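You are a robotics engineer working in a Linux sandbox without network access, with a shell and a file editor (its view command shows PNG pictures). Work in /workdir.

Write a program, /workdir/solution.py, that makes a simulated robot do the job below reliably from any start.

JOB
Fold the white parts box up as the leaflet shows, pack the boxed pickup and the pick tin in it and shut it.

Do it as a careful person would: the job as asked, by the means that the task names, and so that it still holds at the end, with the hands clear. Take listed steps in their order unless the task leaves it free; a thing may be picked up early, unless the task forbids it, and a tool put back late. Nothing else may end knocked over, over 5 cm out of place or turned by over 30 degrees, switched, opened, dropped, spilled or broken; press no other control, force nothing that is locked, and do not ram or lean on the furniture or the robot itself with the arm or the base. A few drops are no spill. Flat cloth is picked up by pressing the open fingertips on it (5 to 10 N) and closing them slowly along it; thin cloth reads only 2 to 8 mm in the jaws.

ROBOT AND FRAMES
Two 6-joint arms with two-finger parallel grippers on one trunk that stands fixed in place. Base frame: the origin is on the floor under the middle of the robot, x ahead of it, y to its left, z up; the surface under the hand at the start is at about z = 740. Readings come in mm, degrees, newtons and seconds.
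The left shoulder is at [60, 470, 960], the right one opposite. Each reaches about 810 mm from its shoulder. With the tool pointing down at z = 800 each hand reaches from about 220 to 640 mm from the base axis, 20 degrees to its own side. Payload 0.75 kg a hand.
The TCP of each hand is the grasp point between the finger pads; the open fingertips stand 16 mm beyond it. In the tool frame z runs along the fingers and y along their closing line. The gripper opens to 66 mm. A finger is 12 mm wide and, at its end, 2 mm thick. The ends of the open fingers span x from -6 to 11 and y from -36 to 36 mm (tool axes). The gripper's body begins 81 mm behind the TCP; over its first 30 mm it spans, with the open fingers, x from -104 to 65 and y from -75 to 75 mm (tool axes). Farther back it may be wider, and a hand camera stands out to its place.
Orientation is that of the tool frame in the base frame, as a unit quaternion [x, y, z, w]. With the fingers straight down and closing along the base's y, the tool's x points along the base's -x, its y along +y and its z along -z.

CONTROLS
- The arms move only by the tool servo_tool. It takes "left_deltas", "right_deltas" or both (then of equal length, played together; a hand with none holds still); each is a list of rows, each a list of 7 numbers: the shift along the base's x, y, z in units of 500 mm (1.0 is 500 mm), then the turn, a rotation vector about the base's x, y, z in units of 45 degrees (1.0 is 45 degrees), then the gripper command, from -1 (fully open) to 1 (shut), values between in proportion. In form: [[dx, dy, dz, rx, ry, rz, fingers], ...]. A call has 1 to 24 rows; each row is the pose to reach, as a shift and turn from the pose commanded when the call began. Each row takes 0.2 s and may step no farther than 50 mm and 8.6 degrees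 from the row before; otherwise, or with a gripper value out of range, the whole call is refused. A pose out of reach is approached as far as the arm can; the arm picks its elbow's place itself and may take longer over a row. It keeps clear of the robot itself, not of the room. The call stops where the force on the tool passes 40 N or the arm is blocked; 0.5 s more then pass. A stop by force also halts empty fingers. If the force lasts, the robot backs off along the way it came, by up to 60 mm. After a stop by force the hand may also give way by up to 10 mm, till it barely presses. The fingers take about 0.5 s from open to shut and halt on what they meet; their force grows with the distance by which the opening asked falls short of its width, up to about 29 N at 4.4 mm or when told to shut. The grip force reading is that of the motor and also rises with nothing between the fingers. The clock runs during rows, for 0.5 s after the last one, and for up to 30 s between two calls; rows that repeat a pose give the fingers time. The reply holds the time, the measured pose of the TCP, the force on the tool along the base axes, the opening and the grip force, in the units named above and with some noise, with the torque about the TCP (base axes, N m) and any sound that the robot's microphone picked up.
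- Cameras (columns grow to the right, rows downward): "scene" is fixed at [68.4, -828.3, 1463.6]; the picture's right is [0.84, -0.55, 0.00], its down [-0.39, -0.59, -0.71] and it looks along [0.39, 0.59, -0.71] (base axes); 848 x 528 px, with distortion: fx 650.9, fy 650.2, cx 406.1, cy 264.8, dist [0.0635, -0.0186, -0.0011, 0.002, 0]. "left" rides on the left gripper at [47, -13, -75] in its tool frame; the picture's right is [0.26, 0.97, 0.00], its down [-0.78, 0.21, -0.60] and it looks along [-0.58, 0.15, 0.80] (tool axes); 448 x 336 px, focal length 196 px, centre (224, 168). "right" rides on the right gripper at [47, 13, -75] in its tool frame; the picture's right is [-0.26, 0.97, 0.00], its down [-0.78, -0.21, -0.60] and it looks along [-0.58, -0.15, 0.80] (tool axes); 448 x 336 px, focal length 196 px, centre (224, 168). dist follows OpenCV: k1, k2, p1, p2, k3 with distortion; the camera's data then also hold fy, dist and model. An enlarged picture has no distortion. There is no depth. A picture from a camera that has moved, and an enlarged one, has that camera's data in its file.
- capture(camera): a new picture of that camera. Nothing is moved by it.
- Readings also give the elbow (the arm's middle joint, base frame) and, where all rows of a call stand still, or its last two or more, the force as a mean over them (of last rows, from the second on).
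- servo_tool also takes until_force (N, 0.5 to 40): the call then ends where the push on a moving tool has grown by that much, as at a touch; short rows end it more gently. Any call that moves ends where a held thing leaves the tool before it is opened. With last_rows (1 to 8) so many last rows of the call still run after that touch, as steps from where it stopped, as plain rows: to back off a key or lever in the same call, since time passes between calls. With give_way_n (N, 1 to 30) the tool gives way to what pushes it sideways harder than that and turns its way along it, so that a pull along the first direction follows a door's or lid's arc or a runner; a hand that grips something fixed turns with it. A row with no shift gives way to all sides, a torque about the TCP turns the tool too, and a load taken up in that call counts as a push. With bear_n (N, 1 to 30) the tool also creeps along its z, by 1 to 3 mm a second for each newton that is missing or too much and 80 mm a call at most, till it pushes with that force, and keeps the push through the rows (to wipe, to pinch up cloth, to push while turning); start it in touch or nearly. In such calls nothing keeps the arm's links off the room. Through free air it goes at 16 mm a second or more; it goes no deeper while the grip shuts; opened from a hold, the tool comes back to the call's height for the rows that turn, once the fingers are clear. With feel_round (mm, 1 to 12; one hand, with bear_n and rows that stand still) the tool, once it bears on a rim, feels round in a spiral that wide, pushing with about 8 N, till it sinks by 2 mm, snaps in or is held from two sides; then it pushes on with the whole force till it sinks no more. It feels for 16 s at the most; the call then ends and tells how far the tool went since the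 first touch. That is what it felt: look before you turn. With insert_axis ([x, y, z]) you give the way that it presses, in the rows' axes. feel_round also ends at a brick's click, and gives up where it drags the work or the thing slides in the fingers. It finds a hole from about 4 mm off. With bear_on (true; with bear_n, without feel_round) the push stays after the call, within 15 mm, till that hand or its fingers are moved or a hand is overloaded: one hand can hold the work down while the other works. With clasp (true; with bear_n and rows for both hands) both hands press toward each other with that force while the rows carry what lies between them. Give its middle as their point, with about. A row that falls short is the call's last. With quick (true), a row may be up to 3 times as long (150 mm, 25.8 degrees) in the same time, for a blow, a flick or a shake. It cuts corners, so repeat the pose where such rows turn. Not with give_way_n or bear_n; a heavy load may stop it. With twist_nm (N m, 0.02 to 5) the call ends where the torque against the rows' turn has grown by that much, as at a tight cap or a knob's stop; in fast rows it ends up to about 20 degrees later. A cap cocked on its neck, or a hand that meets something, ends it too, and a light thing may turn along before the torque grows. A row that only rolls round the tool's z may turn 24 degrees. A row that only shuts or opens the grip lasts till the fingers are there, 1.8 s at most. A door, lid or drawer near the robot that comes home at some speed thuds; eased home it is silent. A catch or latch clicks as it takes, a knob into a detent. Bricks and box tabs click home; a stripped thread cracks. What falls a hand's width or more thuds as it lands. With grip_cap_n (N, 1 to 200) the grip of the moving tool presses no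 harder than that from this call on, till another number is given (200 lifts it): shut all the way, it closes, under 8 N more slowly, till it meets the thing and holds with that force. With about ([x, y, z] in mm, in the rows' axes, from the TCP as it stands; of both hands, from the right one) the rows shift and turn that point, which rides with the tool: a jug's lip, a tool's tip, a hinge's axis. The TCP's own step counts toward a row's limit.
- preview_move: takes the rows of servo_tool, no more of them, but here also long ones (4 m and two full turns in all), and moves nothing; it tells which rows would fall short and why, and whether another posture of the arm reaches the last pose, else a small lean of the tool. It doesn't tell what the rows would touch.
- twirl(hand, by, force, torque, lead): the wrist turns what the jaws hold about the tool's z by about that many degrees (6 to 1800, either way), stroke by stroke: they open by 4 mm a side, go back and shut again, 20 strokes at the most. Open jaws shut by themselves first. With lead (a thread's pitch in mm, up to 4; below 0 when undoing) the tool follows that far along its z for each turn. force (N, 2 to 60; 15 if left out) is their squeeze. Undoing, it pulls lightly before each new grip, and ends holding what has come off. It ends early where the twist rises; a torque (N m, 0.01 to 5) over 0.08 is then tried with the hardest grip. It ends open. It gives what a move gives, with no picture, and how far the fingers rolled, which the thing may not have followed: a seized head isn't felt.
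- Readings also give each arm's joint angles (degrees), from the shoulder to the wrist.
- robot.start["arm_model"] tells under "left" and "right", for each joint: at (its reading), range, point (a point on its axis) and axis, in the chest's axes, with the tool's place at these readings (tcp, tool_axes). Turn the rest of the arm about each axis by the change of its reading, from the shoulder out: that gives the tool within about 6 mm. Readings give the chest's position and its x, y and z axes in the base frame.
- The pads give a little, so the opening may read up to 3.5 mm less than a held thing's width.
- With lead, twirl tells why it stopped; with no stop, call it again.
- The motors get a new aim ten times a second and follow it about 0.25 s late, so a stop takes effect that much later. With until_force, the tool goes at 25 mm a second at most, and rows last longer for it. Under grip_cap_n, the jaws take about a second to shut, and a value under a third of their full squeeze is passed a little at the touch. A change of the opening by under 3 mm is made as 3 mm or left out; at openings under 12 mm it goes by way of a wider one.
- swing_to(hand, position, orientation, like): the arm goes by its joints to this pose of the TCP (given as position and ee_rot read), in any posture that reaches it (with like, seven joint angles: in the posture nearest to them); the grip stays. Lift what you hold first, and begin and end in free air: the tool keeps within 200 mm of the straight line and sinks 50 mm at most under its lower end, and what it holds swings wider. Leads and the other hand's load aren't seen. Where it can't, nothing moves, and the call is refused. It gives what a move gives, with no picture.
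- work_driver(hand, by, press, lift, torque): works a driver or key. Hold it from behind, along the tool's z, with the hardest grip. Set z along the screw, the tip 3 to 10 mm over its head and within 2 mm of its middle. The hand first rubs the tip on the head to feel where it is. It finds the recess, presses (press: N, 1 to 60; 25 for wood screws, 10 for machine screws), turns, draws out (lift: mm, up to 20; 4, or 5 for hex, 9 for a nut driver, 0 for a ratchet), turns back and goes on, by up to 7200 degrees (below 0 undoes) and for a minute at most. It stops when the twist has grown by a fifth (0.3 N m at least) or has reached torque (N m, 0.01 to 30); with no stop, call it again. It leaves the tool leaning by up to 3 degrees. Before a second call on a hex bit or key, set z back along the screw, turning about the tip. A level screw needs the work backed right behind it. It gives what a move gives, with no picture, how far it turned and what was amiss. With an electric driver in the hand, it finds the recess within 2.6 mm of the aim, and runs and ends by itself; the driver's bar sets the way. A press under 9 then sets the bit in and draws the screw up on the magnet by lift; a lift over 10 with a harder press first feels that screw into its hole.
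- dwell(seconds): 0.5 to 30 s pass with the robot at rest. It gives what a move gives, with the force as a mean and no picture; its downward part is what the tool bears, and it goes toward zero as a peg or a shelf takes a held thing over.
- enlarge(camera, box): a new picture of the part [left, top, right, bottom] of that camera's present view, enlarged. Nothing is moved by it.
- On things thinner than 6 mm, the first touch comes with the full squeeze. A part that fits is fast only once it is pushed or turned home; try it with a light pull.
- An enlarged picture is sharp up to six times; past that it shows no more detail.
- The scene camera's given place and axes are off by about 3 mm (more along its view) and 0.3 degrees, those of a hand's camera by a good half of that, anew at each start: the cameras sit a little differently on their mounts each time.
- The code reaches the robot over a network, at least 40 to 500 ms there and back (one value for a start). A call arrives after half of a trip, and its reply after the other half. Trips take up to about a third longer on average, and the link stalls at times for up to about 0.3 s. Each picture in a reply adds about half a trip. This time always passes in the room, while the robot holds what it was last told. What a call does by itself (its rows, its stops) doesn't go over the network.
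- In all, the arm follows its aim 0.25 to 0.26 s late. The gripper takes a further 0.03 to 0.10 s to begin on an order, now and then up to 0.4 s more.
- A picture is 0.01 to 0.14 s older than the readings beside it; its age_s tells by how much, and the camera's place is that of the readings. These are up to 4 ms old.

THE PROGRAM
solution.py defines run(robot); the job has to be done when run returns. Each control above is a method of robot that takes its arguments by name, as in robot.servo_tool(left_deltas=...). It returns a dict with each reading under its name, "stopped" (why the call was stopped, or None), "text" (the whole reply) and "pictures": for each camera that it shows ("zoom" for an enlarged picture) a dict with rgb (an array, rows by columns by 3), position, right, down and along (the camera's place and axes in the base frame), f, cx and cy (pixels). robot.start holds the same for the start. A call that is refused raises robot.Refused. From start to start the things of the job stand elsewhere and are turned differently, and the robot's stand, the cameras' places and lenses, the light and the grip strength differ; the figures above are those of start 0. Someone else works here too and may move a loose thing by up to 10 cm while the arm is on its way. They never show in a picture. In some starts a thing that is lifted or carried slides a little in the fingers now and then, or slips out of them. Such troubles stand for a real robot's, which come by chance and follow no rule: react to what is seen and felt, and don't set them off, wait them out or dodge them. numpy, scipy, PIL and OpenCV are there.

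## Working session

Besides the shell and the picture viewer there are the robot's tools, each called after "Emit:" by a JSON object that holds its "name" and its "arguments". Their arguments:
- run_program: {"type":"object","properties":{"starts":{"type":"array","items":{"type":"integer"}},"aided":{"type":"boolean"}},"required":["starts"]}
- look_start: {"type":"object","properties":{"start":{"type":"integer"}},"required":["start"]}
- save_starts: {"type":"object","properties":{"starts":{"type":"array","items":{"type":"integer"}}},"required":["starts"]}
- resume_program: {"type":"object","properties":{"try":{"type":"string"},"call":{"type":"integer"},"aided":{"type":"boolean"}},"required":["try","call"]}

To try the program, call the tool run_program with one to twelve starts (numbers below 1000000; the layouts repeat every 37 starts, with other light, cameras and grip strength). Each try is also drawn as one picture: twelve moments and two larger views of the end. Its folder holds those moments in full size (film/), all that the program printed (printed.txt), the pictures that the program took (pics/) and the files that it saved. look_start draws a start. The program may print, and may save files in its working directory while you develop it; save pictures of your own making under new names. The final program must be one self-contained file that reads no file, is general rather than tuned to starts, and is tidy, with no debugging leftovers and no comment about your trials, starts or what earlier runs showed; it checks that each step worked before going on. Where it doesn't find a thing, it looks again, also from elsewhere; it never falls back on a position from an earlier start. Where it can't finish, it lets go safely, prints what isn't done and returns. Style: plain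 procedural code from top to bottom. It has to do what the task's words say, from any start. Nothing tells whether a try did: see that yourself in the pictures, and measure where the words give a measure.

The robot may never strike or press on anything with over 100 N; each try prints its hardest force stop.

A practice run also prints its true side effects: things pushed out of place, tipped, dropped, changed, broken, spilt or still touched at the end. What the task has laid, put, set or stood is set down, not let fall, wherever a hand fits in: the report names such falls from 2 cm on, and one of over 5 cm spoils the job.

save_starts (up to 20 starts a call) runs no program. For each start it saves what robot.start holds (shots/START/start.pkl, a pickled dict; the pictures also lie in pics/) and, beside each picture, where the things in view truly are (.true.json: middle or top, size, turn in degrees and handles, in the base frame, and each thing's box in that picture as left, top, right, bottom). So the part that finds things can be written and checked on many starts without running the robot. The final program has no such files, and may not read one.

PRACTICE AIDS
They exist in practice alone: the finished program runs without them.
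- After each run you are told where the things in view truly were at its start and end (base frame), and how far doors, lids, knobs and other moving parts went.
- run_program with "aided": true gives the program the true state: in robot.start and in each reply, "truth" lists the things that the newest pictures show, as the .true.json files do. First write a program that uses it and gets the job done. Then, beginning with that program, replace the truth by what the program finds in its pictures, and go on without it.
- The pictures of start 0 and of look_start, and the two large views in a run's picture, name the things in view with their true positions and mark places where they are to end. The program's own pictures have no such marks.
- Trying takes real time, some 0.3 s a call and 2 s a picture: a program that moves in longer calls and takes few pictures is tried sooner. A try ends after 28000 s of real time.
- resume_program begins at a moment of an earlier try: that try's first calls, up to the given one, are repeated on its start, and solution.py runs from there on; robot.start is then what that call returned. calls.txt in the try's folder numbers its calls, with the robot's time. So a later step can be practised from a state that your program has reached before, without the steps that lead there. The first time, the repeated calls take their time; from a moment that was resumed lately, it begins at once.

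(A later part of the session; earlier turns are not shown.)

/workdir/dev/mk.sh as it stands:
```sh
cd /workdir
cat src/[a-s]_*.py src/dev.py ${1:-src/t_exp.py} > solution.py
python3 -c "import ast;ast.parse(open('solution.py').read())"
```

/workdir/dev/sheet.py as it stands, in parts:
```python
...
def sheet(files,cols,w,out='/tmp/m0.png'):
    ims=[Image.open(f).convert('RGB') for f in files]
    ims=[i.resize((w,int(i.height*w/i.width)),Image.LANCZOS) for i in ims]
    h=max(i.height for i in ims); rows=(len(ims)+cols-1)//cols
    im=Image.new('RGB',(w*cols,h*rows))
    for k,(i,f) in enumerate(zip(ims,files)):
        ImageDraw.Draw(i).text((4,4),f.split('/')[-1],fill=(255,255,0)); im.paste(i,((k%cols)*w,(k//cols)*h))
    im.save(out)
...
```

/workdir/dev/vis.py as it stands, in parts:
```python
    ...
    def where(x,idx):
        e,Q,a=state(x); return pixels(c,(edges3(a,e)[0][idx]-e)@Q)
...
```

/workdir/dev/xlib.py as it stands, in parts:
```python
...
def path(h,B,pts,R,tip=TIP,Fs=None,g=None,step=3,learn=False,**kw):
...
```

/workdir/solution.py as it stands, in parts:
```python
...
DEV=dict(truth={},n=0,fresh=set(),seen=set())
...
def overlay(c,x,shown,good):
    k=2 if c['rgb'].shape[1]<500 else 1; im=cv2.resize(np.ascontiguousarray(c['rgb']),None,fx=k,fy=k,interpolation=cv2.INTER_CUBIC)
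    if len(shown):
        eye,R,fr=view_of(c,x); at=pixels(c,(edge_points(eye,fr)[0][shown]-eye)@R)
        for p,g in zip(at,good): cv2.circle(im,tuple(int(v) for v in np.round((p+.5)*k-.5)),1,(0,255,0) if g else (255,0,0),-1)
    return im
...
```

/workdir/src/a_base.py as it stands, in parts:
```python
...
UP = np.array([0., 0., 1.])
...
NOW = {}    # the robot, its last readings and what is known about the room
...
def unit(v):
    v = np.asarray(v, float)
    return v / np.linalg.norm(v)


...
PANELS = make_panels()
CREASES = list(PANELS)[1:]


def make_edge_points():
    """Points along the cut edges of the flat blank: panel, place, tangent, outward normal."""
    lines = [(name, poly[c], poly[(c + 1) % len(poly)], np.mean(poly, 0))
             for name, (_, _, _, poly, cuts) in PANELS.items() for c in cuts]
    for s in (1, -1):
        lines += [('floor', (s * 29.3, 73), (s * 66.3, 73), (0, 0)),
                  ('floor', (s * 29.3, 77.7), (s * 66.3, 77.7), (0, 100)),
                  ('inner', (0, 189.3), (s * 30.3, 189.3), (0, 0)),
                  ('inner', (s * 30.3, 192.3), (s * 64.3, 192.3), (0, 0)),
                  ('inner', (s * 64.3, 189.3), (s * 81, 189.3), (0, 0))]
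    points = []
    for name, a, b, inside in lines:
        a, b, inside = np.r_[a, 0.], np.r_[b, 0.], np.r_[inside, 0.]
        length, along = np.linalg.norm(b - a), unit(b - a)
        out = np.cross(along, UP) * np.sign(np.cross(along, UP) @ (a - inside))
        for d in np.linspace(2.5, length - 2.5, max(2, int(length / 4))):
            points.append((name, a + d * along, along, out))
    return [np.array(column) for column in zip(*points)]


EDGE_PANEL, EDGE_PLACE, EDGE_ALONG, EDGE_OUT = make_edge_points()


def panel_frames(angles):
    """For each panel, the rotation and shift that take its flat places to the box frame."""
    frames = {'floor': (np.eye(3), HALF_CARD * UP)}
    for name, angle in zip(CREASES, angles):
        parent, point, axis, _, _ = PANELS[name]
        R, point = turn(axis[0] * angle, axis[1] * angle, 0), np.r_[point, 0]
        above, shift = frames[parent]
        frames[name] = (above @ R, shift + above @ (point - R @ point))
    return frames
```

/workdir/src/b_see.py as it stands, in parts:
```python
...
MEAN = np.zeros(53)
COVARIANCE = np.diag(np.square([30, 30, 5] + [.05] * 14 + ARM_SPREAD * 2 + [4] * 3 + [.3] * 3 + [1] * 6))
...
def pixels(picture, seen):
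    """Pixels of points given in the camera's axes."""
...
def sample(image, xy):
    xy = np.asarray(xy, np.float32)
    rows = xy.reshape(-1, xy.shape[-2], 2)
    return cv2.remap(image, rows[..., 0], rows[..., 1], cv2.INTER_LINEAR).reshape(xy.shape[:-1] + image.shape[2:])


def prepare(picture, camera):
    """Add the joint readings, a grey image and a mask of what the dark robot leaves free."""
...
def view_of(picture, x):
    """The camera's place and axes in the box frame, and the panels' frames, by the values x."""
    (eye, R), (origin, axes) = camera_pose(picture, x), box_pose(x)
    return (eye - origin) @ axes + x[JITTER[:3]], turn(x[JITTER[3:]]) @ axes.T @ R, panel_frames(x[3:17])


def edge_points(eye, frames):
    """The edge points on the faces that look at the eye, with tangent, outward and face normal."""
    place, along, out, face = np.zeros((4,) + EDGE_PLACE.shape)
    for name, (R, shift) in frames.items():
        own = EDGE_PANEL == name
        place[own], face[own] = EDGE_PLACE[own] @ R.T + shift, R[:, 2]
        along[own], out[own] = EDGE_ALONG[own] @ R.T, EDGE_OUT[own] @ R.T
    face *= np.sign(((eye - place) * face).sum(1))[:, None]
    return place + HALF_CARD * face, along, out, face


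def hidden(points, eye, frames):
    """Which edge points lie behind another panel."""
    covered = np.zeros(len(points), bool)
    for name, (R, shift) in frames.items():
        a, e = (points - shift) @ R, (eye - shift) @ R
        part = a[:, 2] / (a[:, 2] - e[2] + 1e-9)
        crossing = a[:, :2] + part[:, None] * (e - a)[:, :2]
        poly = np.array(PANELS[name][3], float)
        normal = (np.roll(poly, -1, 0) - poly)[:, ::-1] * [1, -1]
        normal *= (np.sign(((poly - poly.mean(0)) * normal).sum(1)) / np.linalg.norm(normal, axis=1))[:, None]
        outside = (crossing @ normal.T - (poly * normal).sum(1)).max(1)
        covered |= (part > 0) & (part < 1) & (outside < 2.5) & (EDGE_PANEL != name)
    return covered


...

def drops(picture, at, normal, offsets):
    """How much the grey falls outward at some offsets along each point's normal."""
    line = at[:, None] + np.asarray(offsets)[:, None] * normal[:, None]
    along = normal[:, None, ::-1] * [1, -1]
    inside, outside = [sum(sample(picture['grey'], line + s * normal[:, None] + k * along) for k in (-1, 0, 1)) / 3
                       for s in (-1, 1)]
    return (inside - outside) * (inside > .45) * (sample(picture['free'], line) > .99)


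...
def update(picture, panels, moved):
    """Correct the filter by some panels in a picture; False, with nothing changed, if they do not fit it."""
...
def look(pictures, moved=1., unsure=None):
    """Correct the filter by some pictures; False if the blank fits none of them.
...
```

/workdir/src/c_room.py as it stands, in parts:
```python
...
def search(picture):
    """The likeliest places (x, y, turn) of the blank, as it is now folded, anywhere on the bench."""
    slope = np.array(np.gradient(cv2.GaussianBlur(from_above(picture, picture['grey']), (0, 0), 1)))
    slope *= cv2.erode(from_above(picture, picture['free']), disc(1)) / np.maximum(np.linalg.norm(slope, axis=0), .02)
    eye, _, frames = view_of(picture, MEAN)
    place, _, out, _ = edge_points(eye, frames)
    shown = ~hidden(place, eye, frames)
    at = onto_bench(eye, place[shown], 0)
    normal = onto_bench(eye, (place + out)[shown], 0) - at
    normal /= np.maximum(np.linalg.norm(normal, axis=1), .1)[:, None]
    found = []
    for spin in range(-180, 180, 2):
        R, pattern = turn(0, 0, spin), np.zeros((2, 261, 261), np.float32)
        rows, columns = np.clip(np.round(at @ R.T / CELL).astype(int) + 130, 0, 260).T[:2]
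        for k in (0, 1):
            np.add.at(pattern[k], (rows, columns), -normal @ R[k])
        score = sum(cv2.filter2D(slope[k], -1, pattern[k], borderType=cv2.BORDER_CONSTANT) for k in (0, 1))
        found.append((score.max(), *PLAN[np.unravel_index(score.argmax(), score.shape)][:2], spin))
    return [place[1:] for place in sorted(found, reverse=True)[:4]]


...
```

```bash
cd /workdir; cat > dev/replay.py <<'E'
# usage: replay.py RUN first last [draw]
import sys,os,glob,time
src=open('/workdir/solution.py').read(); exec(src)
def log(*a): print(*a)
run_dir=glob.glob(f'/workdir/runs/{sys.argv[1]}*')[0]
nums=[int(a) for a in sys.argv[2].split(',')] if ',' in sys.argv[2] else range(int(sys.argv[2]),int(sys.argv[3])+1)
ims=[]
for n in nums:
    f=f'{run_dir}/p{n:03d}.pkl'
    if not os.path.exists(f): continue
    pics,moved,unsure,m,c,mount,T,seen,js=pickle.load(open(f,'rb'))
    MEAN[:]=m; COVARIANCE[:]=c; NOW['mount']=mount; DEV.update(truth=T,seen=set(seen),offline=True,n=n,ims=[])
    pics=[prepare(p,p['camera']) for p in pics]
    t=time.time(); look(pics,moved,unsure)
    if 'draw' in sys.argv: ims+=[overlay(*e) for e in DEV['ims'][-len(pics):]]
for i,im in enumerate(ims): Image.fromarray(im).save(f'/tmp/o{i}.png')
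if ims: os.system(f"cd /workdir; python3 dev/sheet.py {min(2,len(ims))} {1600 if len(ims)>1 else 1000} "+' '.join(f'/tmp/o{i}.png' for i in range(len(ims))))
E
cat dev/sheet.py; python3 - <<'E'
p='/workdir/src/a_base.py'; s=open(p).read()
a=s.index("def make_edge_points"); b=s.index("def panel_frames")
s=s[:a]+'''def make_edge_points():
    """Points along the flat blank's cut edges and creases: panel, the panel beyond, place, tangent, outward normal."""
    lines = [(name, name, poly[c], poly[(c + 1) % len(poly)]) for name, (_, _, _, poly, cuts) in PANELS.items() for c in cuts]
    for s in (1, -1):
        lines += [('floor', 'floor', (s * 29.3, 73), (s * 66.3, 73)), ('inner', 'inner', (0, 189.3), (s * 30.3, 189.3)),
                  ('inner', 'inner', (s * 30.3, 192.3), (s * 64.3, 192.3)), ('inner', 'inner', (s * 64.3, 189.3), (s * 81, 189.3))]
    for name in CREASES:
        parent, point, axis, poly, _ = PANELS[name]
        ends = sorted(poly, key=lambda corner: abs(np.subtract(corner, point) @ axis[::-1]))[:2]
        lines += [(name, parent, *ends), (parent, name, *ends)]
    points = []
    for name, beyond, a, b in lines:
        a, b, inside = np.r_[a, 0.], np.r_[b, 0.], np.r_[np.mean(PANELS[name][3], 0), 0]
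        length, along = np.linalg.norm(b - a), unit(b - a)
        out = np.cross(along, UP) * np.sign(np.cross(along, UP) @ (a - inside))
        for d in np.linspace(2.5, length - 2.5, max(2, int(length / 4))):
            points.append((name, beyond, a + d * along + .8 * out * (name != beyond), along, out))
    return [np.array(column) for column in zip(*points)]


EDGE_PANEL, EDGE_BEYOND, EDGE_PLACE, EDGE_ALONG, EDGE_OUT = make_edge_points()
EDGES_OF = {name: np.nonzero(EDGE_PANEL == name)[0] for name in PANELS}
EDGES_TO = {name: np.nonzero(EDGE_BEYOND == name)[0] for name in PANELS}
EDGE_CUT = EDGE_PANEL == EDGE_BEYOND


'''+s[b:]
open(p,'w').write(s)
p='/workdir/src/b_see.py'; s=open(p).read()
s=s.replace("        own = EDGE_PANEL == name\n","        own = EDGES_OF[name]\n")
a=s.index("def hidden(points"); b=s.index("def drops")
s=s[:a]+'''def outlined(eye, frames):
    """The numbers of the edge points that stand out from an eye: cut edges and far-folded creases that nothing hides."""
    place, _, out, face = edge_points(eye, frames)
    beyond, inner = np.zeros((2,) + place.shape)
    for name, (R, _) in frames.items():
        beyond[EDGES_TO[name]] = inner[EDGES_OF[name]] = R[:, 2]
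    corner = ((face * inner).sum(1) < 0) & ((beyond * inner).sum(1) < .4) & (((eye - place) * beyond).sum(1) > 0)
    shown = np.nonzero(EDGE_CUT | corner)[0]
    for name, (R, shift) in frames.items():
        a, e = (place[shown] - shift) @ R, (eye - shift) @ R
        part = a[:, 2] / (a[:, 2] - e[2] + 1e-9)
        normal, distance = OUTLINES[name]
        outside = ((a[:, :2] + part[:, None] * (e - a)[:, :2]) @ normal.T - distance).max(1)
        shown = shown[(part <= 0) | (part >= 1) | (outside > 2.5) | (EDGE_PANEL[shown] == name) | (EDGE_BEYOND[shown] == name)]
    return shown


def edges_in_view(picture, x, panels):
    """Numbers, pixels and outward image normals of those edge points of some panels that should show."""
    eye, R, frames = view_of(picture, x)
    shown = outlined(eye, frames)
    shown = shown[np.isin(EDGE_PANEL[shown], panels)]
    place, along, out, face = [column[shown] for column in edge_points(eye, frames)]
    seen = (place - eye) @ R
    at, distance = pixels(picture, seen), np.linalg.norm(seen, axis=1)
    normal = (pixels(picture, seen + along @ R) - at)[:, ::-1] * [1, -1]
    cut_shows = ((eye - place) * out).sum(1) > .2 * distance
    normal *= np.sign((normal * (pixels(picture, seen + (out - cut_shows[:, None] * face) @ R) - at)).sum(1))[:, None]
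    normal /= np.linalg.norm(normal, axis=1)[:, None] + 1e-9
    facing = cut_shows & EDGE_CUT[shown] | (((eye - place) * face).sum(1) > np.where(EDGE_CUT[shown], .06, .2) * distance)
    free = sample(picture['free'], np.clip(np.vstack([at, (0, 0)]), -9, 9999)[None])[0, :-1] > .99
    clear = (seen[:, 2] > 15) & facing & free
    return shown[clear], at[clear], normal[clear]


'''+s[b:]
open(p,'w').write(s)
p='/workdir/src/a_base.py'; s=open(p).read()
s=s.replace("CREASES = list(PANELS)[1:]\n",'''CREASES = list(PANELS)[1:]


def half_planes(outline):
    """Outward normals of a convex outline's sides, and their distances from the origin."""
    poly = np.array(outline, float)
    normal = (np.roll(poly, -1, 0) - poly)[:, ::-1] * [1, -1]
    normal *= (np.sign(((poly - poly.mean(0)) * normal).sum(1)) / np.linalg.norm(normal, axis=1))[:, None]
    return normal, (poly * normal).sum(1)


OUTLINES = {name: half_planes(panel[3]) for name, panel in PANELS.items()}
''')
open(p,'w').write(s)
p='/workdir/src/c_room.py'; s=open(p).read()
s=s.replace("shown = ~hidden(place, eye, frames)","shown = outlined(eye, frames)")
open(p,'w').write(s)
E
sh dev/mk.sh; time python3 dev/replay.py 046 86 131 2>&1 | sed 's/ box=\[[^]]*\]//; s/  */ /g'
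```

```text
import sys,glob
from PIL import Image, ImageDraw
def sheet(files,cols,w,out='/tmp/m0.png'):
    ims=[Image.open(f).convert('RGB') for f in files]
    ims=[i.resize((w,int(i.height*w/i.width)),Image.LANCZOS) for i in ims]
    h=max(i.height for i in ims); rows=(len(ims)+cols-1)//cols
    im=Image.new('RGB',(w*cols,h*rows))
    for k,(i,f) in enumerate(zip(ims,files)):
        ImageDraw.Draw(i).text((4,4),f.split('/')[-1],fill=(255,255,0)); im.paste(i,((k%cols)*w,(k//cols)*h))
    im.save(out)
if __name__=='__main__': sheet(sys.argv[3:],int(sys.argv[1]),int(sys.argv[2]))
 look86 NOFIT l39/147 Eff=95~1(90) Efn=97~1(90) off=[-2.2 2.4 0.6]
 look87 s185/277 off=[-1. -0.9 -0.2]
 look88 NOFIT r52/122 T=90~0(80) I=90~0(99) off=[-1. -2. -0.2]
 look89 s247/306 off=[-3.1 -1. 0.1]
 look90 s345/392 off=[-2.5 -1.2 0.1]
 look91 r88/174 off=[-2.9 -0.4 0.1]
 look92 s265/313 r73/123 s291/344 r108/168 Wf=17~2(18) off=[-2.4 -1.5 -0.2]
 look93 r108/216 off=[-2.3 -1.2 -0.4]
 look94 s269/316 r67/134 s293/348 r112/179 Wf=41~1(39) off=[-2.5 -1.5 -0.7]
 look95 r112/201 off=[-2.8 -1.3 -0.6]
 look96 s275/316 r71/133 s295/342 r108/179 Wf=82~1(82) off=[-2.1 -1.3 -0.2]
 look97 l63/136 off=[-2.6 -0.2 -0.3]
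 look98 r78/90 off=[-2.5 -0.8 -0. ]
 look99 s341/391 off=[-2.7 -1. -0.1]
 look100 r116/197 off=[-3. -0.8 0. ]
 look101 s266/311 r71/146 s282/347 r113/192 Wf=92~0(92) off=[-2.2 -0.7 -0.1]
 look102 r188/259 off=[-1.8 -0.6 0. ]
 look103 s231/282 r68/134 s278/328 r114/180 Wn=24~1(23) off=[-1.9 -1.4 -0.7]
 look104 r58/64 off=[-1.1 -1.4 -0.8]
 look105 s246/292 r0/0 s289/338 r30/31 Wn=55~0(55) off=[-1.7 -1.4 0.1]
 look106 r171/281 off=[-1.7 -1.2 0.2]
 look107 s233/276 r78/188 s274/322 r113/235 Wn=87~0(87) off=[-2.5 -1. -0.6]
 look108 r70/120 off=[-3.1 -2.6 -0.5]
 look109 s326/380 off=[-2.2 -1. 0. ]
 look110 NOFIT r107/280 off=[-2.2 -1.1 0. ]
 look111 s280/338 off=[-2.2 -1. 0. ]
 look112 s225/273 r73/181 s292/354 r103/228 Wn=96~0(95) off=[-2.5 -1. 0.1]
 look113 r61/63 off=[-3. -0.3 0.1]
 look114 s269/325 r3/11 s271/330 r46/53 P=21~2(21) off=[-2. -0.9 -0.5]
 look115 r59/60 off=[-3. -0.6 -0.5]
 look116 s273/323 r6/19 s276/326 r48/62 P=52~2(52) off=[-2.1 -0.4 -0.5]
 look118 r66/117 off=[-2.5 -2.9 -0.5]
 look119 s348/414 off=[-2.2 -0.6 0.2]
 look125 r78/156 off=[-3.2 -1.2 0.4]
 look126 s328/436 off=[-2.5 -1.5 -0.5]
 look127 l97/189 off=[-2.4 -1.7 -0.5]
 look128 r105/144 off=[-3.8 -0.6 -0.5]
 look129 s150/216 r42/92 s320/414 r102/170 B=18~1(16) L=14~2(17) P=47~1(46) off=[-2.4 -1.5 0.2]
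 look130 s41/46 l10/53 s121/132 l22/63 L=56~2(56) P=51~3(46) off=[-2.9 -0.7 -0.8] BAD
 look131 s84/135 s163/232 L=97~1(95) P=62~5(85) Ebf=94~1(90) Ebn=95~1(90) off=[-1.7 -1.5 -0.3] BAD
real	0m24.145s
user	0m25.092s
sys	0m0.312s
```

```bash
cd /workdir; ls; wc -l src/*.py
```

```text
bak
dev
pics
runs
shots
solution.py
src
start0
  163 src/a_base.py
  274 src/b_see.py
  150 src/c_room.py
  180 src/d_move.py
   97 src/dev.py
  270 src/e_plan.py
  278 src/f_fold.py
  152 src/g_pack.py
  102 src/h_lid.py
  124 src/i_run.py
   11 src/t_exp.py
 1801 total
```

```bash
cd /workdir; cat src/a_base.py src/b_see.py
```

```text
import itertools

import cv2
import numpy as np
from scipy.optimize import least_squares
from scipy.spatial.transform import Rotation

HANDS = ('left', 'right')
UP = np.array([0., 0., 1.])
BENCH = 740.
NOW = {}    # the robot, its last readings and what is known about the room


class Failed(Exception):
    """A step did not work and cannot be made good."""


def unit(v):
    v = np.asarray(v, float)
    return v / np.linalg.norm(v)


def turn(*degrees):
    """Rotation matrix of a rotation vector in degrees."""
    return cv2.Rodrigues(np.radians(np.array(degrees, float).ravel()))[0]


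def turn_of(R):
    """Rotation vector of a rotation matrix, in degrees."""
    return Rotation.from_matrix(R).as_rotvec(degrees=True)


def sin(degrees):
    return np.sin(np.radians(degrees))


def cos(degrees):
    return np.cos(np.radians(degrees))


# ---------------------------------------------------------------- the arms' geometry

SHOULDER = {'left': np.array([60., 470, 960]), 'right': np.array([60., -470, 960])}
JOINT_LOW = np.array([-175., -104, 2, -175, -105, -175])
JOINT_HIGH = np.array([175., 70, 178, 175, 126, 175])
FLANGE = np.array([[0., 0, 1], [0, 1, 0], [-1, 0, 0]])
UPPER_ARM, FOREARM, HAND_LENGTH = np.array([60., 0, 300]), 300., 199.8


def forward(hand, q):
    """TCP position and axes at joint angles q, then each joint's axis and a point on it."""
    waist = turn(0, 0, q[0])
    fore = waist @ turn(0, q[1] + q[2] - 90, 0)
    rolled = fore @ turn(q[3], 0, 0)
    palm = rolled @ turn(0, q[4], 0)
    shoulder = SHOULDER[hand]
    elbow = shoulder + waist @ turn(0, q[1], 0) @ UPPER_ARM
    wrist = elbow + FOREARM * fore[:, 0]
    axes = np.array([UP, waist[:, 1], waist[:, 1], fore[:, 0], rolled[:, 1], palm[:, 0]])
    points = np.array([shoulder, shoulder, elbow, wrist, wrist, wrist])
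    return wrist + HAND_LENGTH * palm[:, 0], palm @ turn(q[5], 0, 0) @ FLANGE, axes, points


def inverse(hand, p, R):
    """Joint angles for a TCP pose, elbow up and wrist bent down; None if it is too far."""
    w = p - HAND_LENGTH * R[:, 2] - SHOULDER[hand]
    d, a = np.linalg.norm(w), np.linalg.norm(UPPER_ARM)
    if d >= a + FOREARM:
        return None
    rise = np.arcsin(w[2] / d)
    upper = rise + np.arccos((a * a + d * d - FOREARM ** 2) / (2 * a * d)) + np.arctan2(UPPER_ARM[0], UPPER_ARM[2])
    lower = rise - np.arccos((FOREARM ** 2 + d * d - a * a) / (2 * FOREARM * d))
    q = np.degrees([np.arctan2(w[1], w[0]), np.pi / 2 - upper, upper - lower])
    M = (turn(0, 0, q[0]) @ turn(0, q[1] + q[2] - 90, 0)).T @ R @ FLANGE.T
    wrist = [np.arctan2(M[1, 0], -M[2, 0]), np.arccos(np.clip(M[0, 0], -1, 1)), np.arctan2(M[0, 1], M[0, 2])]
    return np.r_[q, np.degrees(wrist)]


def read_pose(reply, hand):
    return np.array(reply[hand + '_position'], float), Rotation.from_quat(reply[hand + '_ee_rot']).as_matrix()


# ---------------------------------------------------------------- the blank's geometry
# Box frame: origin on the bench under the floor's middle, u across the blank, v toward the
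# front wall, z up. Panel: parent, point on the crease, its axis, outline, which edges are cut.

HALF_CARD = 1.5


def make_panels():
    panels = {'floor': (None, None, None, [(86.5, -81.6), (86.5, 81.6), (-86.5, 81.6), (-86.5, -81.6)], [])}
    for name, parent, v, half, cuts in (
            ('front', 'floor', 81.6, [(88, 81.6), (88, 132.5)], [0, 2]),
            ('top', 'front', 132.5, [(88, 132.5), (84, 139.5)], []),
            ('inner', 'top', 139.5, [(84, 139.5), (81, 189.3)], [0, 2]),
            ('back', 'floor', -81.6, [(87, -81.6), (87, -134)], [0, 2]),
            ('lid', 'back', -134, [(82.5, -134), (82.5, -287)], []),
            ('flap', 'lid', -287, [(77.7, -288.5), (66, -331.7)], [0, 1, 2])):
        panels[name] = (parent, (0, v), (np.sign(v), 0), half + [(-a, b) for a, b in half[::-1]], cuts)
    for side, s in (('far', 1), ('near', -1)):
        wall = [(86.5, -79), (138.2, -79), (138.2, 79), (86.5, 79)]
        ear = [(136.3, 79), (136.3, 118.7), (126.7, 138.6), (90, 138.6), (90, 79)]
        wing = [(82.5, -139), (91, -142), (99, -148), (108, -157), (126.5, -188), (126.5, -265), (82.5, -281.5)]
        panels[side + ' side'] = ('floor', (s * 86.5, 0), (0, -s), [(s * u, v) for u, v in wall], [1])
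        for end, e in (('front', 1), ('back', -1)):
            outline = [(s * u, e * v) for u, v in ear]
            panels[f'{side} {end} ear'] = (side + ' side', (0, e * 79), (e, 0), outline, [0, 1, 2, 3])
        panels[side + ' wing'] = ('lid', (s * 82.5, 0), (0, -s), [(s * u, v) for u, v in wing], range(6))
    return panels


PANELS = make_panels()
CREASES = list(PANELS)[1:]


def half_planes(outline):
    """Outward normals of a convex outline's sides, and their distances from the origin."""
    poly = np.array(outline, float)
    normal = (np.roll(poly, -1, 0) - poly)[:, ::-1] * [1, -1]
    normal *= (np.sign(((poly - poly.mean(0)) * normal).sum(1)) / np.linalg.norm(normal, axis=1))[:, None]
    return normal, (poly * normal).sum(1)


OUTLINES = {name: half_planes(panel[3]) for name, panel in PANELS.items()}


def make_edge_points():
    """Points along the flat blank's cut edges and creases: panel, the panel beyond, place, tangent, outward normal."""
    lines = [(name, name, poly[c], poly[(c + 1) % len(poly)]) for name, (_, _, _, poly, cuts) in PANELS.items() for c in cuts]
    for s in (1, -1):
        lines += [('floor', 'floor', (s * 29.3, 73), (s * 66.3, 73)), ('inner', 'inner', (0, 189.3), (s * 30.3, 189.3)),
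                  ('inner', 'inner', (s * 30.3, 192.3), (s * 64.3, 192.3)), ('inner', 'inner', (s * 64.3, 189.3), (s * 81, 189.3))]
    for name in CREASES:
        parent, point, axis, poly, _ = PANELS[name]
        ends = sorted(poly, key=lambda corner: abs(np.subtract(corner, point) @ axis[::-1]))[:2]
        lines += [(name, parent, *ends), (parent, name, *ends)]
    points = []
    for name, beyond, a, b in lines:
        a, b, inside = np.r_[a, 0.], np.r_[b, 0.], np.r_[np.mean(PANELS[name][3], 0), 0]
        length, along = np.linalg.norm(b - a), unit(b - a)
        out = np.cross(along, UP) * np.sign(np.cross(along, UP) @ (a - inside))
        for d in np.linspace(2.5, length - 2.5, max(2, int(length / 4))):
            points.append((name, beyond, a + d * along + .8 * out * (name != beyond), along, out))
    return [np.array(column) for column in zip(*points)]


EDGE_PANEL, EDGE_BEYOND, EDGE_PLACE, EDGE_ALONG, EDGE_OUT = make_edge_points()
EDGES_OF = {name: np.nonzero(EDGE_PANEL == name)[0] for name in PANELS}
EDGES_TO = {name: np.nonzero(EDGE_BEYOND == name)[0] for name in PANELS}
EDGE_CUT = EDGE_PANEL == EDGE_BEYOND


def panel_frames(angles):
    """For each panel, the rotation and shift that take its flat places to the box frame."""
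    frames = {'floor': (np.eye(3), HALF_CARD * UP)}
    for name, angle in zip(CREASES, angles):
        parent, point, axis, _, _ = PANELS[name]
        R, point = turn(axis[0] * angle, axis[1] * angle, 0), np.r_[point, 0]
        above, shift = frames[parent]
        frames[name] = (above @ R, shift + above @ (point - R @ point))
    return frames


# ---------------------------------------------------------------- seeing the blank
# One Kalman filter holds the blank's place, its creases, each arm's joint and camera errors and
# the scene camera's error. Pictures correct it through the blank's cut edges.

PLACE = np.arange(3)
FOLD = {name: 3 + i for i, name in enumerate(CREASES)}
ERRORS = {'left': np.arange(17, 29), 'right': np.arange(29, 41), 'scene': np.arange(41, 47)}
JITTER = np.arange(47, 53)
ARM_SPREAD = [1.2, .5, .5, 3, 3, 3] + [2] * 3 + [.2] * 3
MEAN = np.zeros(53)
COVARIANCE = np.diag(np.square([30, 30, 5] + [.05] * 14 + ARM_SPREAD * 2 + [4] * 3 + [.3] * 3 + [1] * 6))


def expect(index, value, spread):
    """Forget what was known about some of the filter's values."""
    index = np.atleast_1d(index)
    if value is not None:
        MEAN[index] = value
    COVARIANCE[index, :] = COVARIANCE[:, index] = 0
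    COVARIANCE[index, index] = np.square(spread)


def angle(crease):
    return MEAN[FOLD[crease]]


def doubt(crease):
    return np.sqrt(COVARIANCE[FOLD[crease], FOLD[crease]])


def frames_with(**folds):
    """The panels' frames with some creases at other angles than now."""
    return panel_frames([folds.get(crease, angle(crease)) for crease in CREASES])


def box_pose(x=MEAN):
    return np.array([x[0], x[1], BENCH]), turn(0, 0, x[2])


def in_box(points):
    origin, axes = box_pose()
    return (np.asarray(points, float) - origin) @ axes


def camera_axes(picture):
    return np.array(picture['position'], float), np.array([picture[k] for k in ('right', 'down', 'along')], float).T


def camera_pose(picture, x=MEAN):
    """True place and axes of a picture's camera, in the base frame."""
    camera = picture['camera']
    error = x[ERRORS[camera]]
    if camera == 'scene':
        eye, R = camera_axes(picture)
        return eye + error[:3], turn(error[3:]) @ R
    p, R = forward(camera, picture['joints'] + error[:6])[:2]
    place, axes = NOW['mount'][camera]
    return p + R @ (place + error[6:9]), R @ turn(error[9:]) @ axes


def pixels(picture, seen):
    """Pixels of points given in the camera's axes."""
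    depth = np.maximum(seen[..., 2], 1e-3)
    x, y = seen[..., 0] / depth, seen[..., 1] / depth
    if picture.get('dist') is not None:
        k1, k2, p1, p2, k3 = picture['dist']
        r2 = np.minimum(x * x + y * y, 2)
        gain = 1 + r2 * (k1 + r2 * (k2 + r2 * k3))
        x, y = x * gain + 2 * p1 * x * y + p2 * (r2 + 2 * x * x), y * gain + p1 * (r2 + 2 * y * y) + 2 * p2 * x * y
    return np.stack([picture['cx'] - .5 + picture['f'] * x,
                     picture['cy'] - .5 + picture.get('fy', picture['f']) * y], -1)


def project(picture, points):
    eye, R = camera_pose(picture)
    return pixels(picture, (points - eye) @ R)


def sample(image, xy):
    xy = np.asarray(xy, np.float32)
    rows = xy.reshape(-1, xy.shape[-2], 2)
    return cv2.remap(image, rows[..., 0], rows[..., 1], cv2.INTER_LINEAR).reshape(xy.shape[:-1] + image.shape[2:])


def prepare(picture, camera):
    """Add the joint readings, a grey image and a mask of what the dark robot leaves free."""
    picture = dict(picture, camera=camera)
    if camera != 'scene':
        (eye, R), (place, axes) = camera_axes(picture), NOW['mount'][camera]
        picture['joints'] = inverse(camera, eye - R @ axes.T @ place, R @ axes.T)
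    rgb = np.asarray(picture['rgb'], np.float32)
    white = np.percentile(rgb.min(2), 95)
    picture['grey'] = cv2.GaussianBlur(rgb.min(2), (0, 0), .7) / white
    dark = cv2.morphologyEx(np.uint8(rgb.max(2) < .3 * white), cv2.MORPH_OPEN, np.ones((9, 9), np.uint8))
    for name, size in (('free', 9), ('open', 1)):
        picture[name] = np.pad(1 - np.float32(cv2.dilate(dark, np.ones((size, size), np.uint8)))[2:-2, 2:-2], 2)
    return picture


def photo(camera, middle=None, half=0):
    """A picture; of the scene camera, enlarged round a point if one is given."""
    if middle is None:
        reply = NOW['robot'].capture(camera=camera)
        note(reply)  # DEV
        return prepare(reply['pictures'][camera], camera)
    corners = project(NOW['overview'], middle + half * np.array([(a, b, 0) for a in (-1, 1) for b in (-1, 1)]))
    centre, size = corners.mean(0), np.array(NOW['overview']['grey'].shape[::-1])
    extent = size * min(1, (np.ptp(corners, axis=0) / size).max())
    corner = np.clip(centre - extent / 2, 0, size - extent)
    reply = NOW['robot'].enlarge(camera='scene', box=[int(v) for v in np.r_[corner, corner + extent]])
    note(reply)  # DEV
    return prepare(reply['pictures']['zoom'], 'scene')


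def view_of(picture, x):
    """The camera's place and axes in the box frame, and the panels' frames, by the values x."""
    (eye, R), (origin, axes) = camera_pose(picture, x), box_pose(x)
    return (eye - origin) @ axes + x[JITTER[:3]], turn(x[JITTER[3:]]) @ axes.T @ R, panel_frames(x[3:17])


def edge_points(eye, frames):
    """The edge points on the faces that look at the eye, with tangent, outward and face normal."""
    place, along, out, face = np.zeros((4,) + EDGE_PLACE.shape)
    for name, (R, shift) in frames.items():
        own = EDGES_OF[name]
        place[own], face[own] = EDGE_PLACE[own] @ R.T + shift, R[:, 2]
        along[own], out[own] = EDGE_ALONG[own] @ R.T, EDGE_OUT[own] @ R.T
    face *= np.sign(((eye - place) * face).sum(1))[:, None]
    return place + HALF_CARD * face, along, out, face


def outlined(eye, frames):
    """The numbers of the edge points that stand out from an eye: cut edges and far-folded creases that nothing hides."""
    place, _, out, face = edge_points(eye, frames)
    beyond, inner = np.zeros((2,) + place.shape)
    for name, (R, _) in frames.items():
        beyond[EDGES_TO[name]] = inner[EDGES_OF[name]] = R[:, 2]
    corner = ((face * inner).sum(1) < 0) & ((beyond * inner).sum(1) < .4) & (((eye - place) * beyond).sum(1) > 0)
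    shown = np.nonzero(EDGE_CUT | corner)[0]
    for name, (R, shift) in frames.items():
        a, e = (place[shown] - shift) @ R, (eye - shift) @ R
        part = a[:, 2] / (a[:, 2] - e[2] + 1e-9)
        normal, distance = OUTLINES[name]
        outside = ((a[:, :2] + part[:, None] * (e - a)[:, :2]) @ normal.T - distance).max(1)
        shown = shown[(part <= 0) | (part >= 1) | (outside > 2.5) | (EDGE_PANEL[shown] == name) | (EDGE_BEYOND[shown] == name)]
    return shown


def edges_in_view(picture, x, panels):
    """Numbers, pixels and outward image normals of those edge points of some panels that should show."""
    eye, R, frames = view_of(picture, x)
    shown = outlined(eye, frames)
    shown = shown[np.isin(EDGE_PANEL[shown], panels)]
    place, along, out, face = [column[shown] for column in edge_points(eye, frames)]
    seen = (place - eye) @ R
    at, distance = pixels(picture, seen), np.linalg.norm(seen, axis=1)
    normal = (pixels(picture, seen + along @ R) - at)[:, ::-1] * [1, -1]
    cut_shows = ((eye - place) * out).sum(1) > .2 * distance
    normal *= np.sign((normal * (pixels(picture, seen + (out - cut_shows[:, None] * face) @ R) - at)).sum(1))[:, None]
    normal /= np.linalg.norm(normal, axis=1)[:, None] + 1e-9
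    facing = cut_shows & EDGE_CUT[shown] | (((eye - place) * face).sum(1) > np.where(EDGE_CUT[shown], .06, .2) * distance)
    free = sample(picture['free'], np.clip(np.vstack([at, (0, 0)]), -9, 9999)[None])[0, :-1] > .99
    clear = (seen[:, 2] > 15) & facing & free
    return shown[clear], at[clear], normal[clear]


def drops(picture, at, normal, offsets):
    """How much the grey falls outward at some offsets along each point's normal."""
    line = at[:, None] + np.asarray(offsets)[:, None] * normal[:, None]
    along = normal[:, None, ::-1] * [1, -1]
    inside, outside = [sum(sample(picture['grey'], line + s * normal[:, None] + k * along) for k in (-1, 0, 1)) / 3
                       for s in (-1, 1)]
    return (inside - outside) * (inside > .45) * (sample(picture['free'], line) > .99)


def match(picture, at, normal, reach):
    """Offset of the nearest clear edge along each normal, and whether there is one."""
    offsets = np.arange(-reach - .5, reach + .6, .5)
    drop = drops(picture, at, normal, offsets)
    before, middle, after = drop[:, :-2], drop[:, 1:-1], drop[:, 2:]
    peak = (middle >= before) & (middle > after) & (middle > .045) & (before > 0) & (after > 0)
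    score = peak * np.minimum(middle, .15) * np.exp(-.7 * (offsets[1:-1] / reach) ** 2)
    best = np.arange(len(at)), score.argmax(1)
    shift = .25 * (before - after)[best] / np.minimum((before - 2 * middle + after)[best], -1e-6)
    return offsets[1:-1][best[1]] + shift, score[best] > 0


def fit_edges(picture, start, panels, reach):
    """Iterated Kalman update from the values start; gives values, covariance and what matched."""
    used = np.r_[PLACE, 3:17, ERRORS[picture['camera']], JITTER]
    prior = np.linalg.inv(COVARIANCE)
    x = start.copy()
    for reach in [r for r in (18, 12, 8, 5, 3, 2) if r <= reach]:
        shown, at, normal = edges_in_view(picture, x, panels)
        if len(shown) < 10:
            return start, COVARIANCE.copy(), shown, np.zeros(len(shown), bool)
        offset, found = match(picture, at, normal, reach)
        J = np.zeros((len(shown), len(x)))
        for i in used:
            eye, R, frames = view_of(picture, x + .05 * np.eye(len(x))[i])
            J[:, i] = ((pixels(picture, (edge_points(eye, frames)[0][shown] - eye) @ R) - at) * normal).sum(1) / .05
        step, scale = np.zeros(len(x)), max(reach / 4, .5)
        for _ in range(8):
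            weight = found / (1 + ((offset - J @ step) / scale) ** 2) ** 2 / (4 * scale ** 2)
            covariance = np.linalg.inv(prior + J.T @ (J * weight[:, None]))
            step = covariance @ (J.T @ (weight * offset) - prior @ (x - MEAN))
        x += step
        good = found & (np.abs(offset - J @ step) < 1.2)
    return x, covariance, shown, good


def support(picture, x, panels, width):
    """By how much the edge points of some panels that lie near an edge outweigh those that do not."""
    shown, at, normal = edges_in_view(picture, x, panels)
    offsets = np.arange(-width, width + 1.)
    near = (drops(picture, at, normal, offsets) if len(shown) else np.zeros((0, len(offsets)))).clip(0, .15)
    return ((near * (1 - .3 * (offsets / width) ** 2)).max(1) - .05).sum()


def scan(pictures, panels, choices, width):
    """The filter's values with all combinations of some choices (index: values), the best supported first."""
    tries = [MEAN.copy() for _ in itertools.product(*choices.values())]
    for x, values in zip(tries, itertools.product(*choices.values())):
        x[list(choices)] = values
    return sorted(tries, key=lambda x: .01 * np.abs(x - MEAN).sum() - sum(support(p, x, panels, width) for p in pictures))


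def update(picture, panels, moved):
    """Correct the filter by some panels in a picture; False, with nothing changed, if they do not fit it."""
    camera, starts = picture['camera'], [MEAN]
    expect(JITTER, 0, [.3] * 3 + [.02] * 3 if camera == 'scene' else [.4] * 3 + [.12] * 3)
    wrist = ERRORS[camera][3:6]
    if camera != 'scene' and COVARIANCE[wrist[0], wrist[0]] > 2:
        starts = scan([picture], panels, dict(zip(wrist, [range(-8, 9, 2)] * 2 + [(-5, 0, 5)])), 5)[:4]
    elif moved > 3:
        steps = np.arange(-round(moved / 2.5), round(moved / 2.5) + 1) * 5.
        starts += scan([picture], panels, {0: MEAN[0] + steps, 1: MEAN[1] + steps}, 4)[:2]
    x, covariance, shown, good = max((fit_edges(picture, start, panels, 12 if moved else 5) for start in starts),
                                     key=lambda fit: fit[3].sum())
    show_fit(picture, x, shown, good, moved)  # DEV
    fits = good.sum() >= max(30, .45 * len(shown))
    if fits:
        MEAN[:], COVARIANCE[:] = x, covariance
    return fits


def carried_by(crease):
    """A crease's panel and all panels that hang on it."""
    return [crease] + [name for child in CREASES if PANELS[child][0] == crease for name in carried_by(child)]


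def look(pictures, moved=1., unsure=None):
    """Correct the filter by some pictures; False if the blank fits none of them.
    The blank may have moved by some mm, and unsure gives the least and most that some creases may be at."""
    unsure = unsure or {}
    keep_look(pictures, moved, unsure)  # DEV
    drift = np.r_[moved, moved, moved / 3, [.4] * 14, ([.03] * 6 + [0] * 6) * 2, [0] * 12]
    COVARIANCE[:] += np.diag(np.square(drift))
    sure = [name for name in PANELS if not any(name in carried_by(crease) for crease in unsure)]
    fits = False
    for picture in pictures:
        fits |= update(picture, sure, min(moved, 3) if fits else moved)
    if fits and unsure:
        for crease in sorted(unsure, key=CREASES.index):
            lower = [name for other in carried_by(crease)[1:] if other in unsure for name in carried_by(other)]
            own = [name for name in carried_by(crease) if name not in lower] + lower * ('side' not in crease)
            x = scan(pictures, own, {FOLD[crease]: np.arange(unsure[crease][0], unsure[crease][1] + 1, 2.)}, 3)[0]
            expect(FOLD[crease], x[FOLD[crease]], 5)
        for picture in pictures:
            update(picture, list(PANELS), 0)
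    done_look(fits, unsure)  # DEV
    return fits
```

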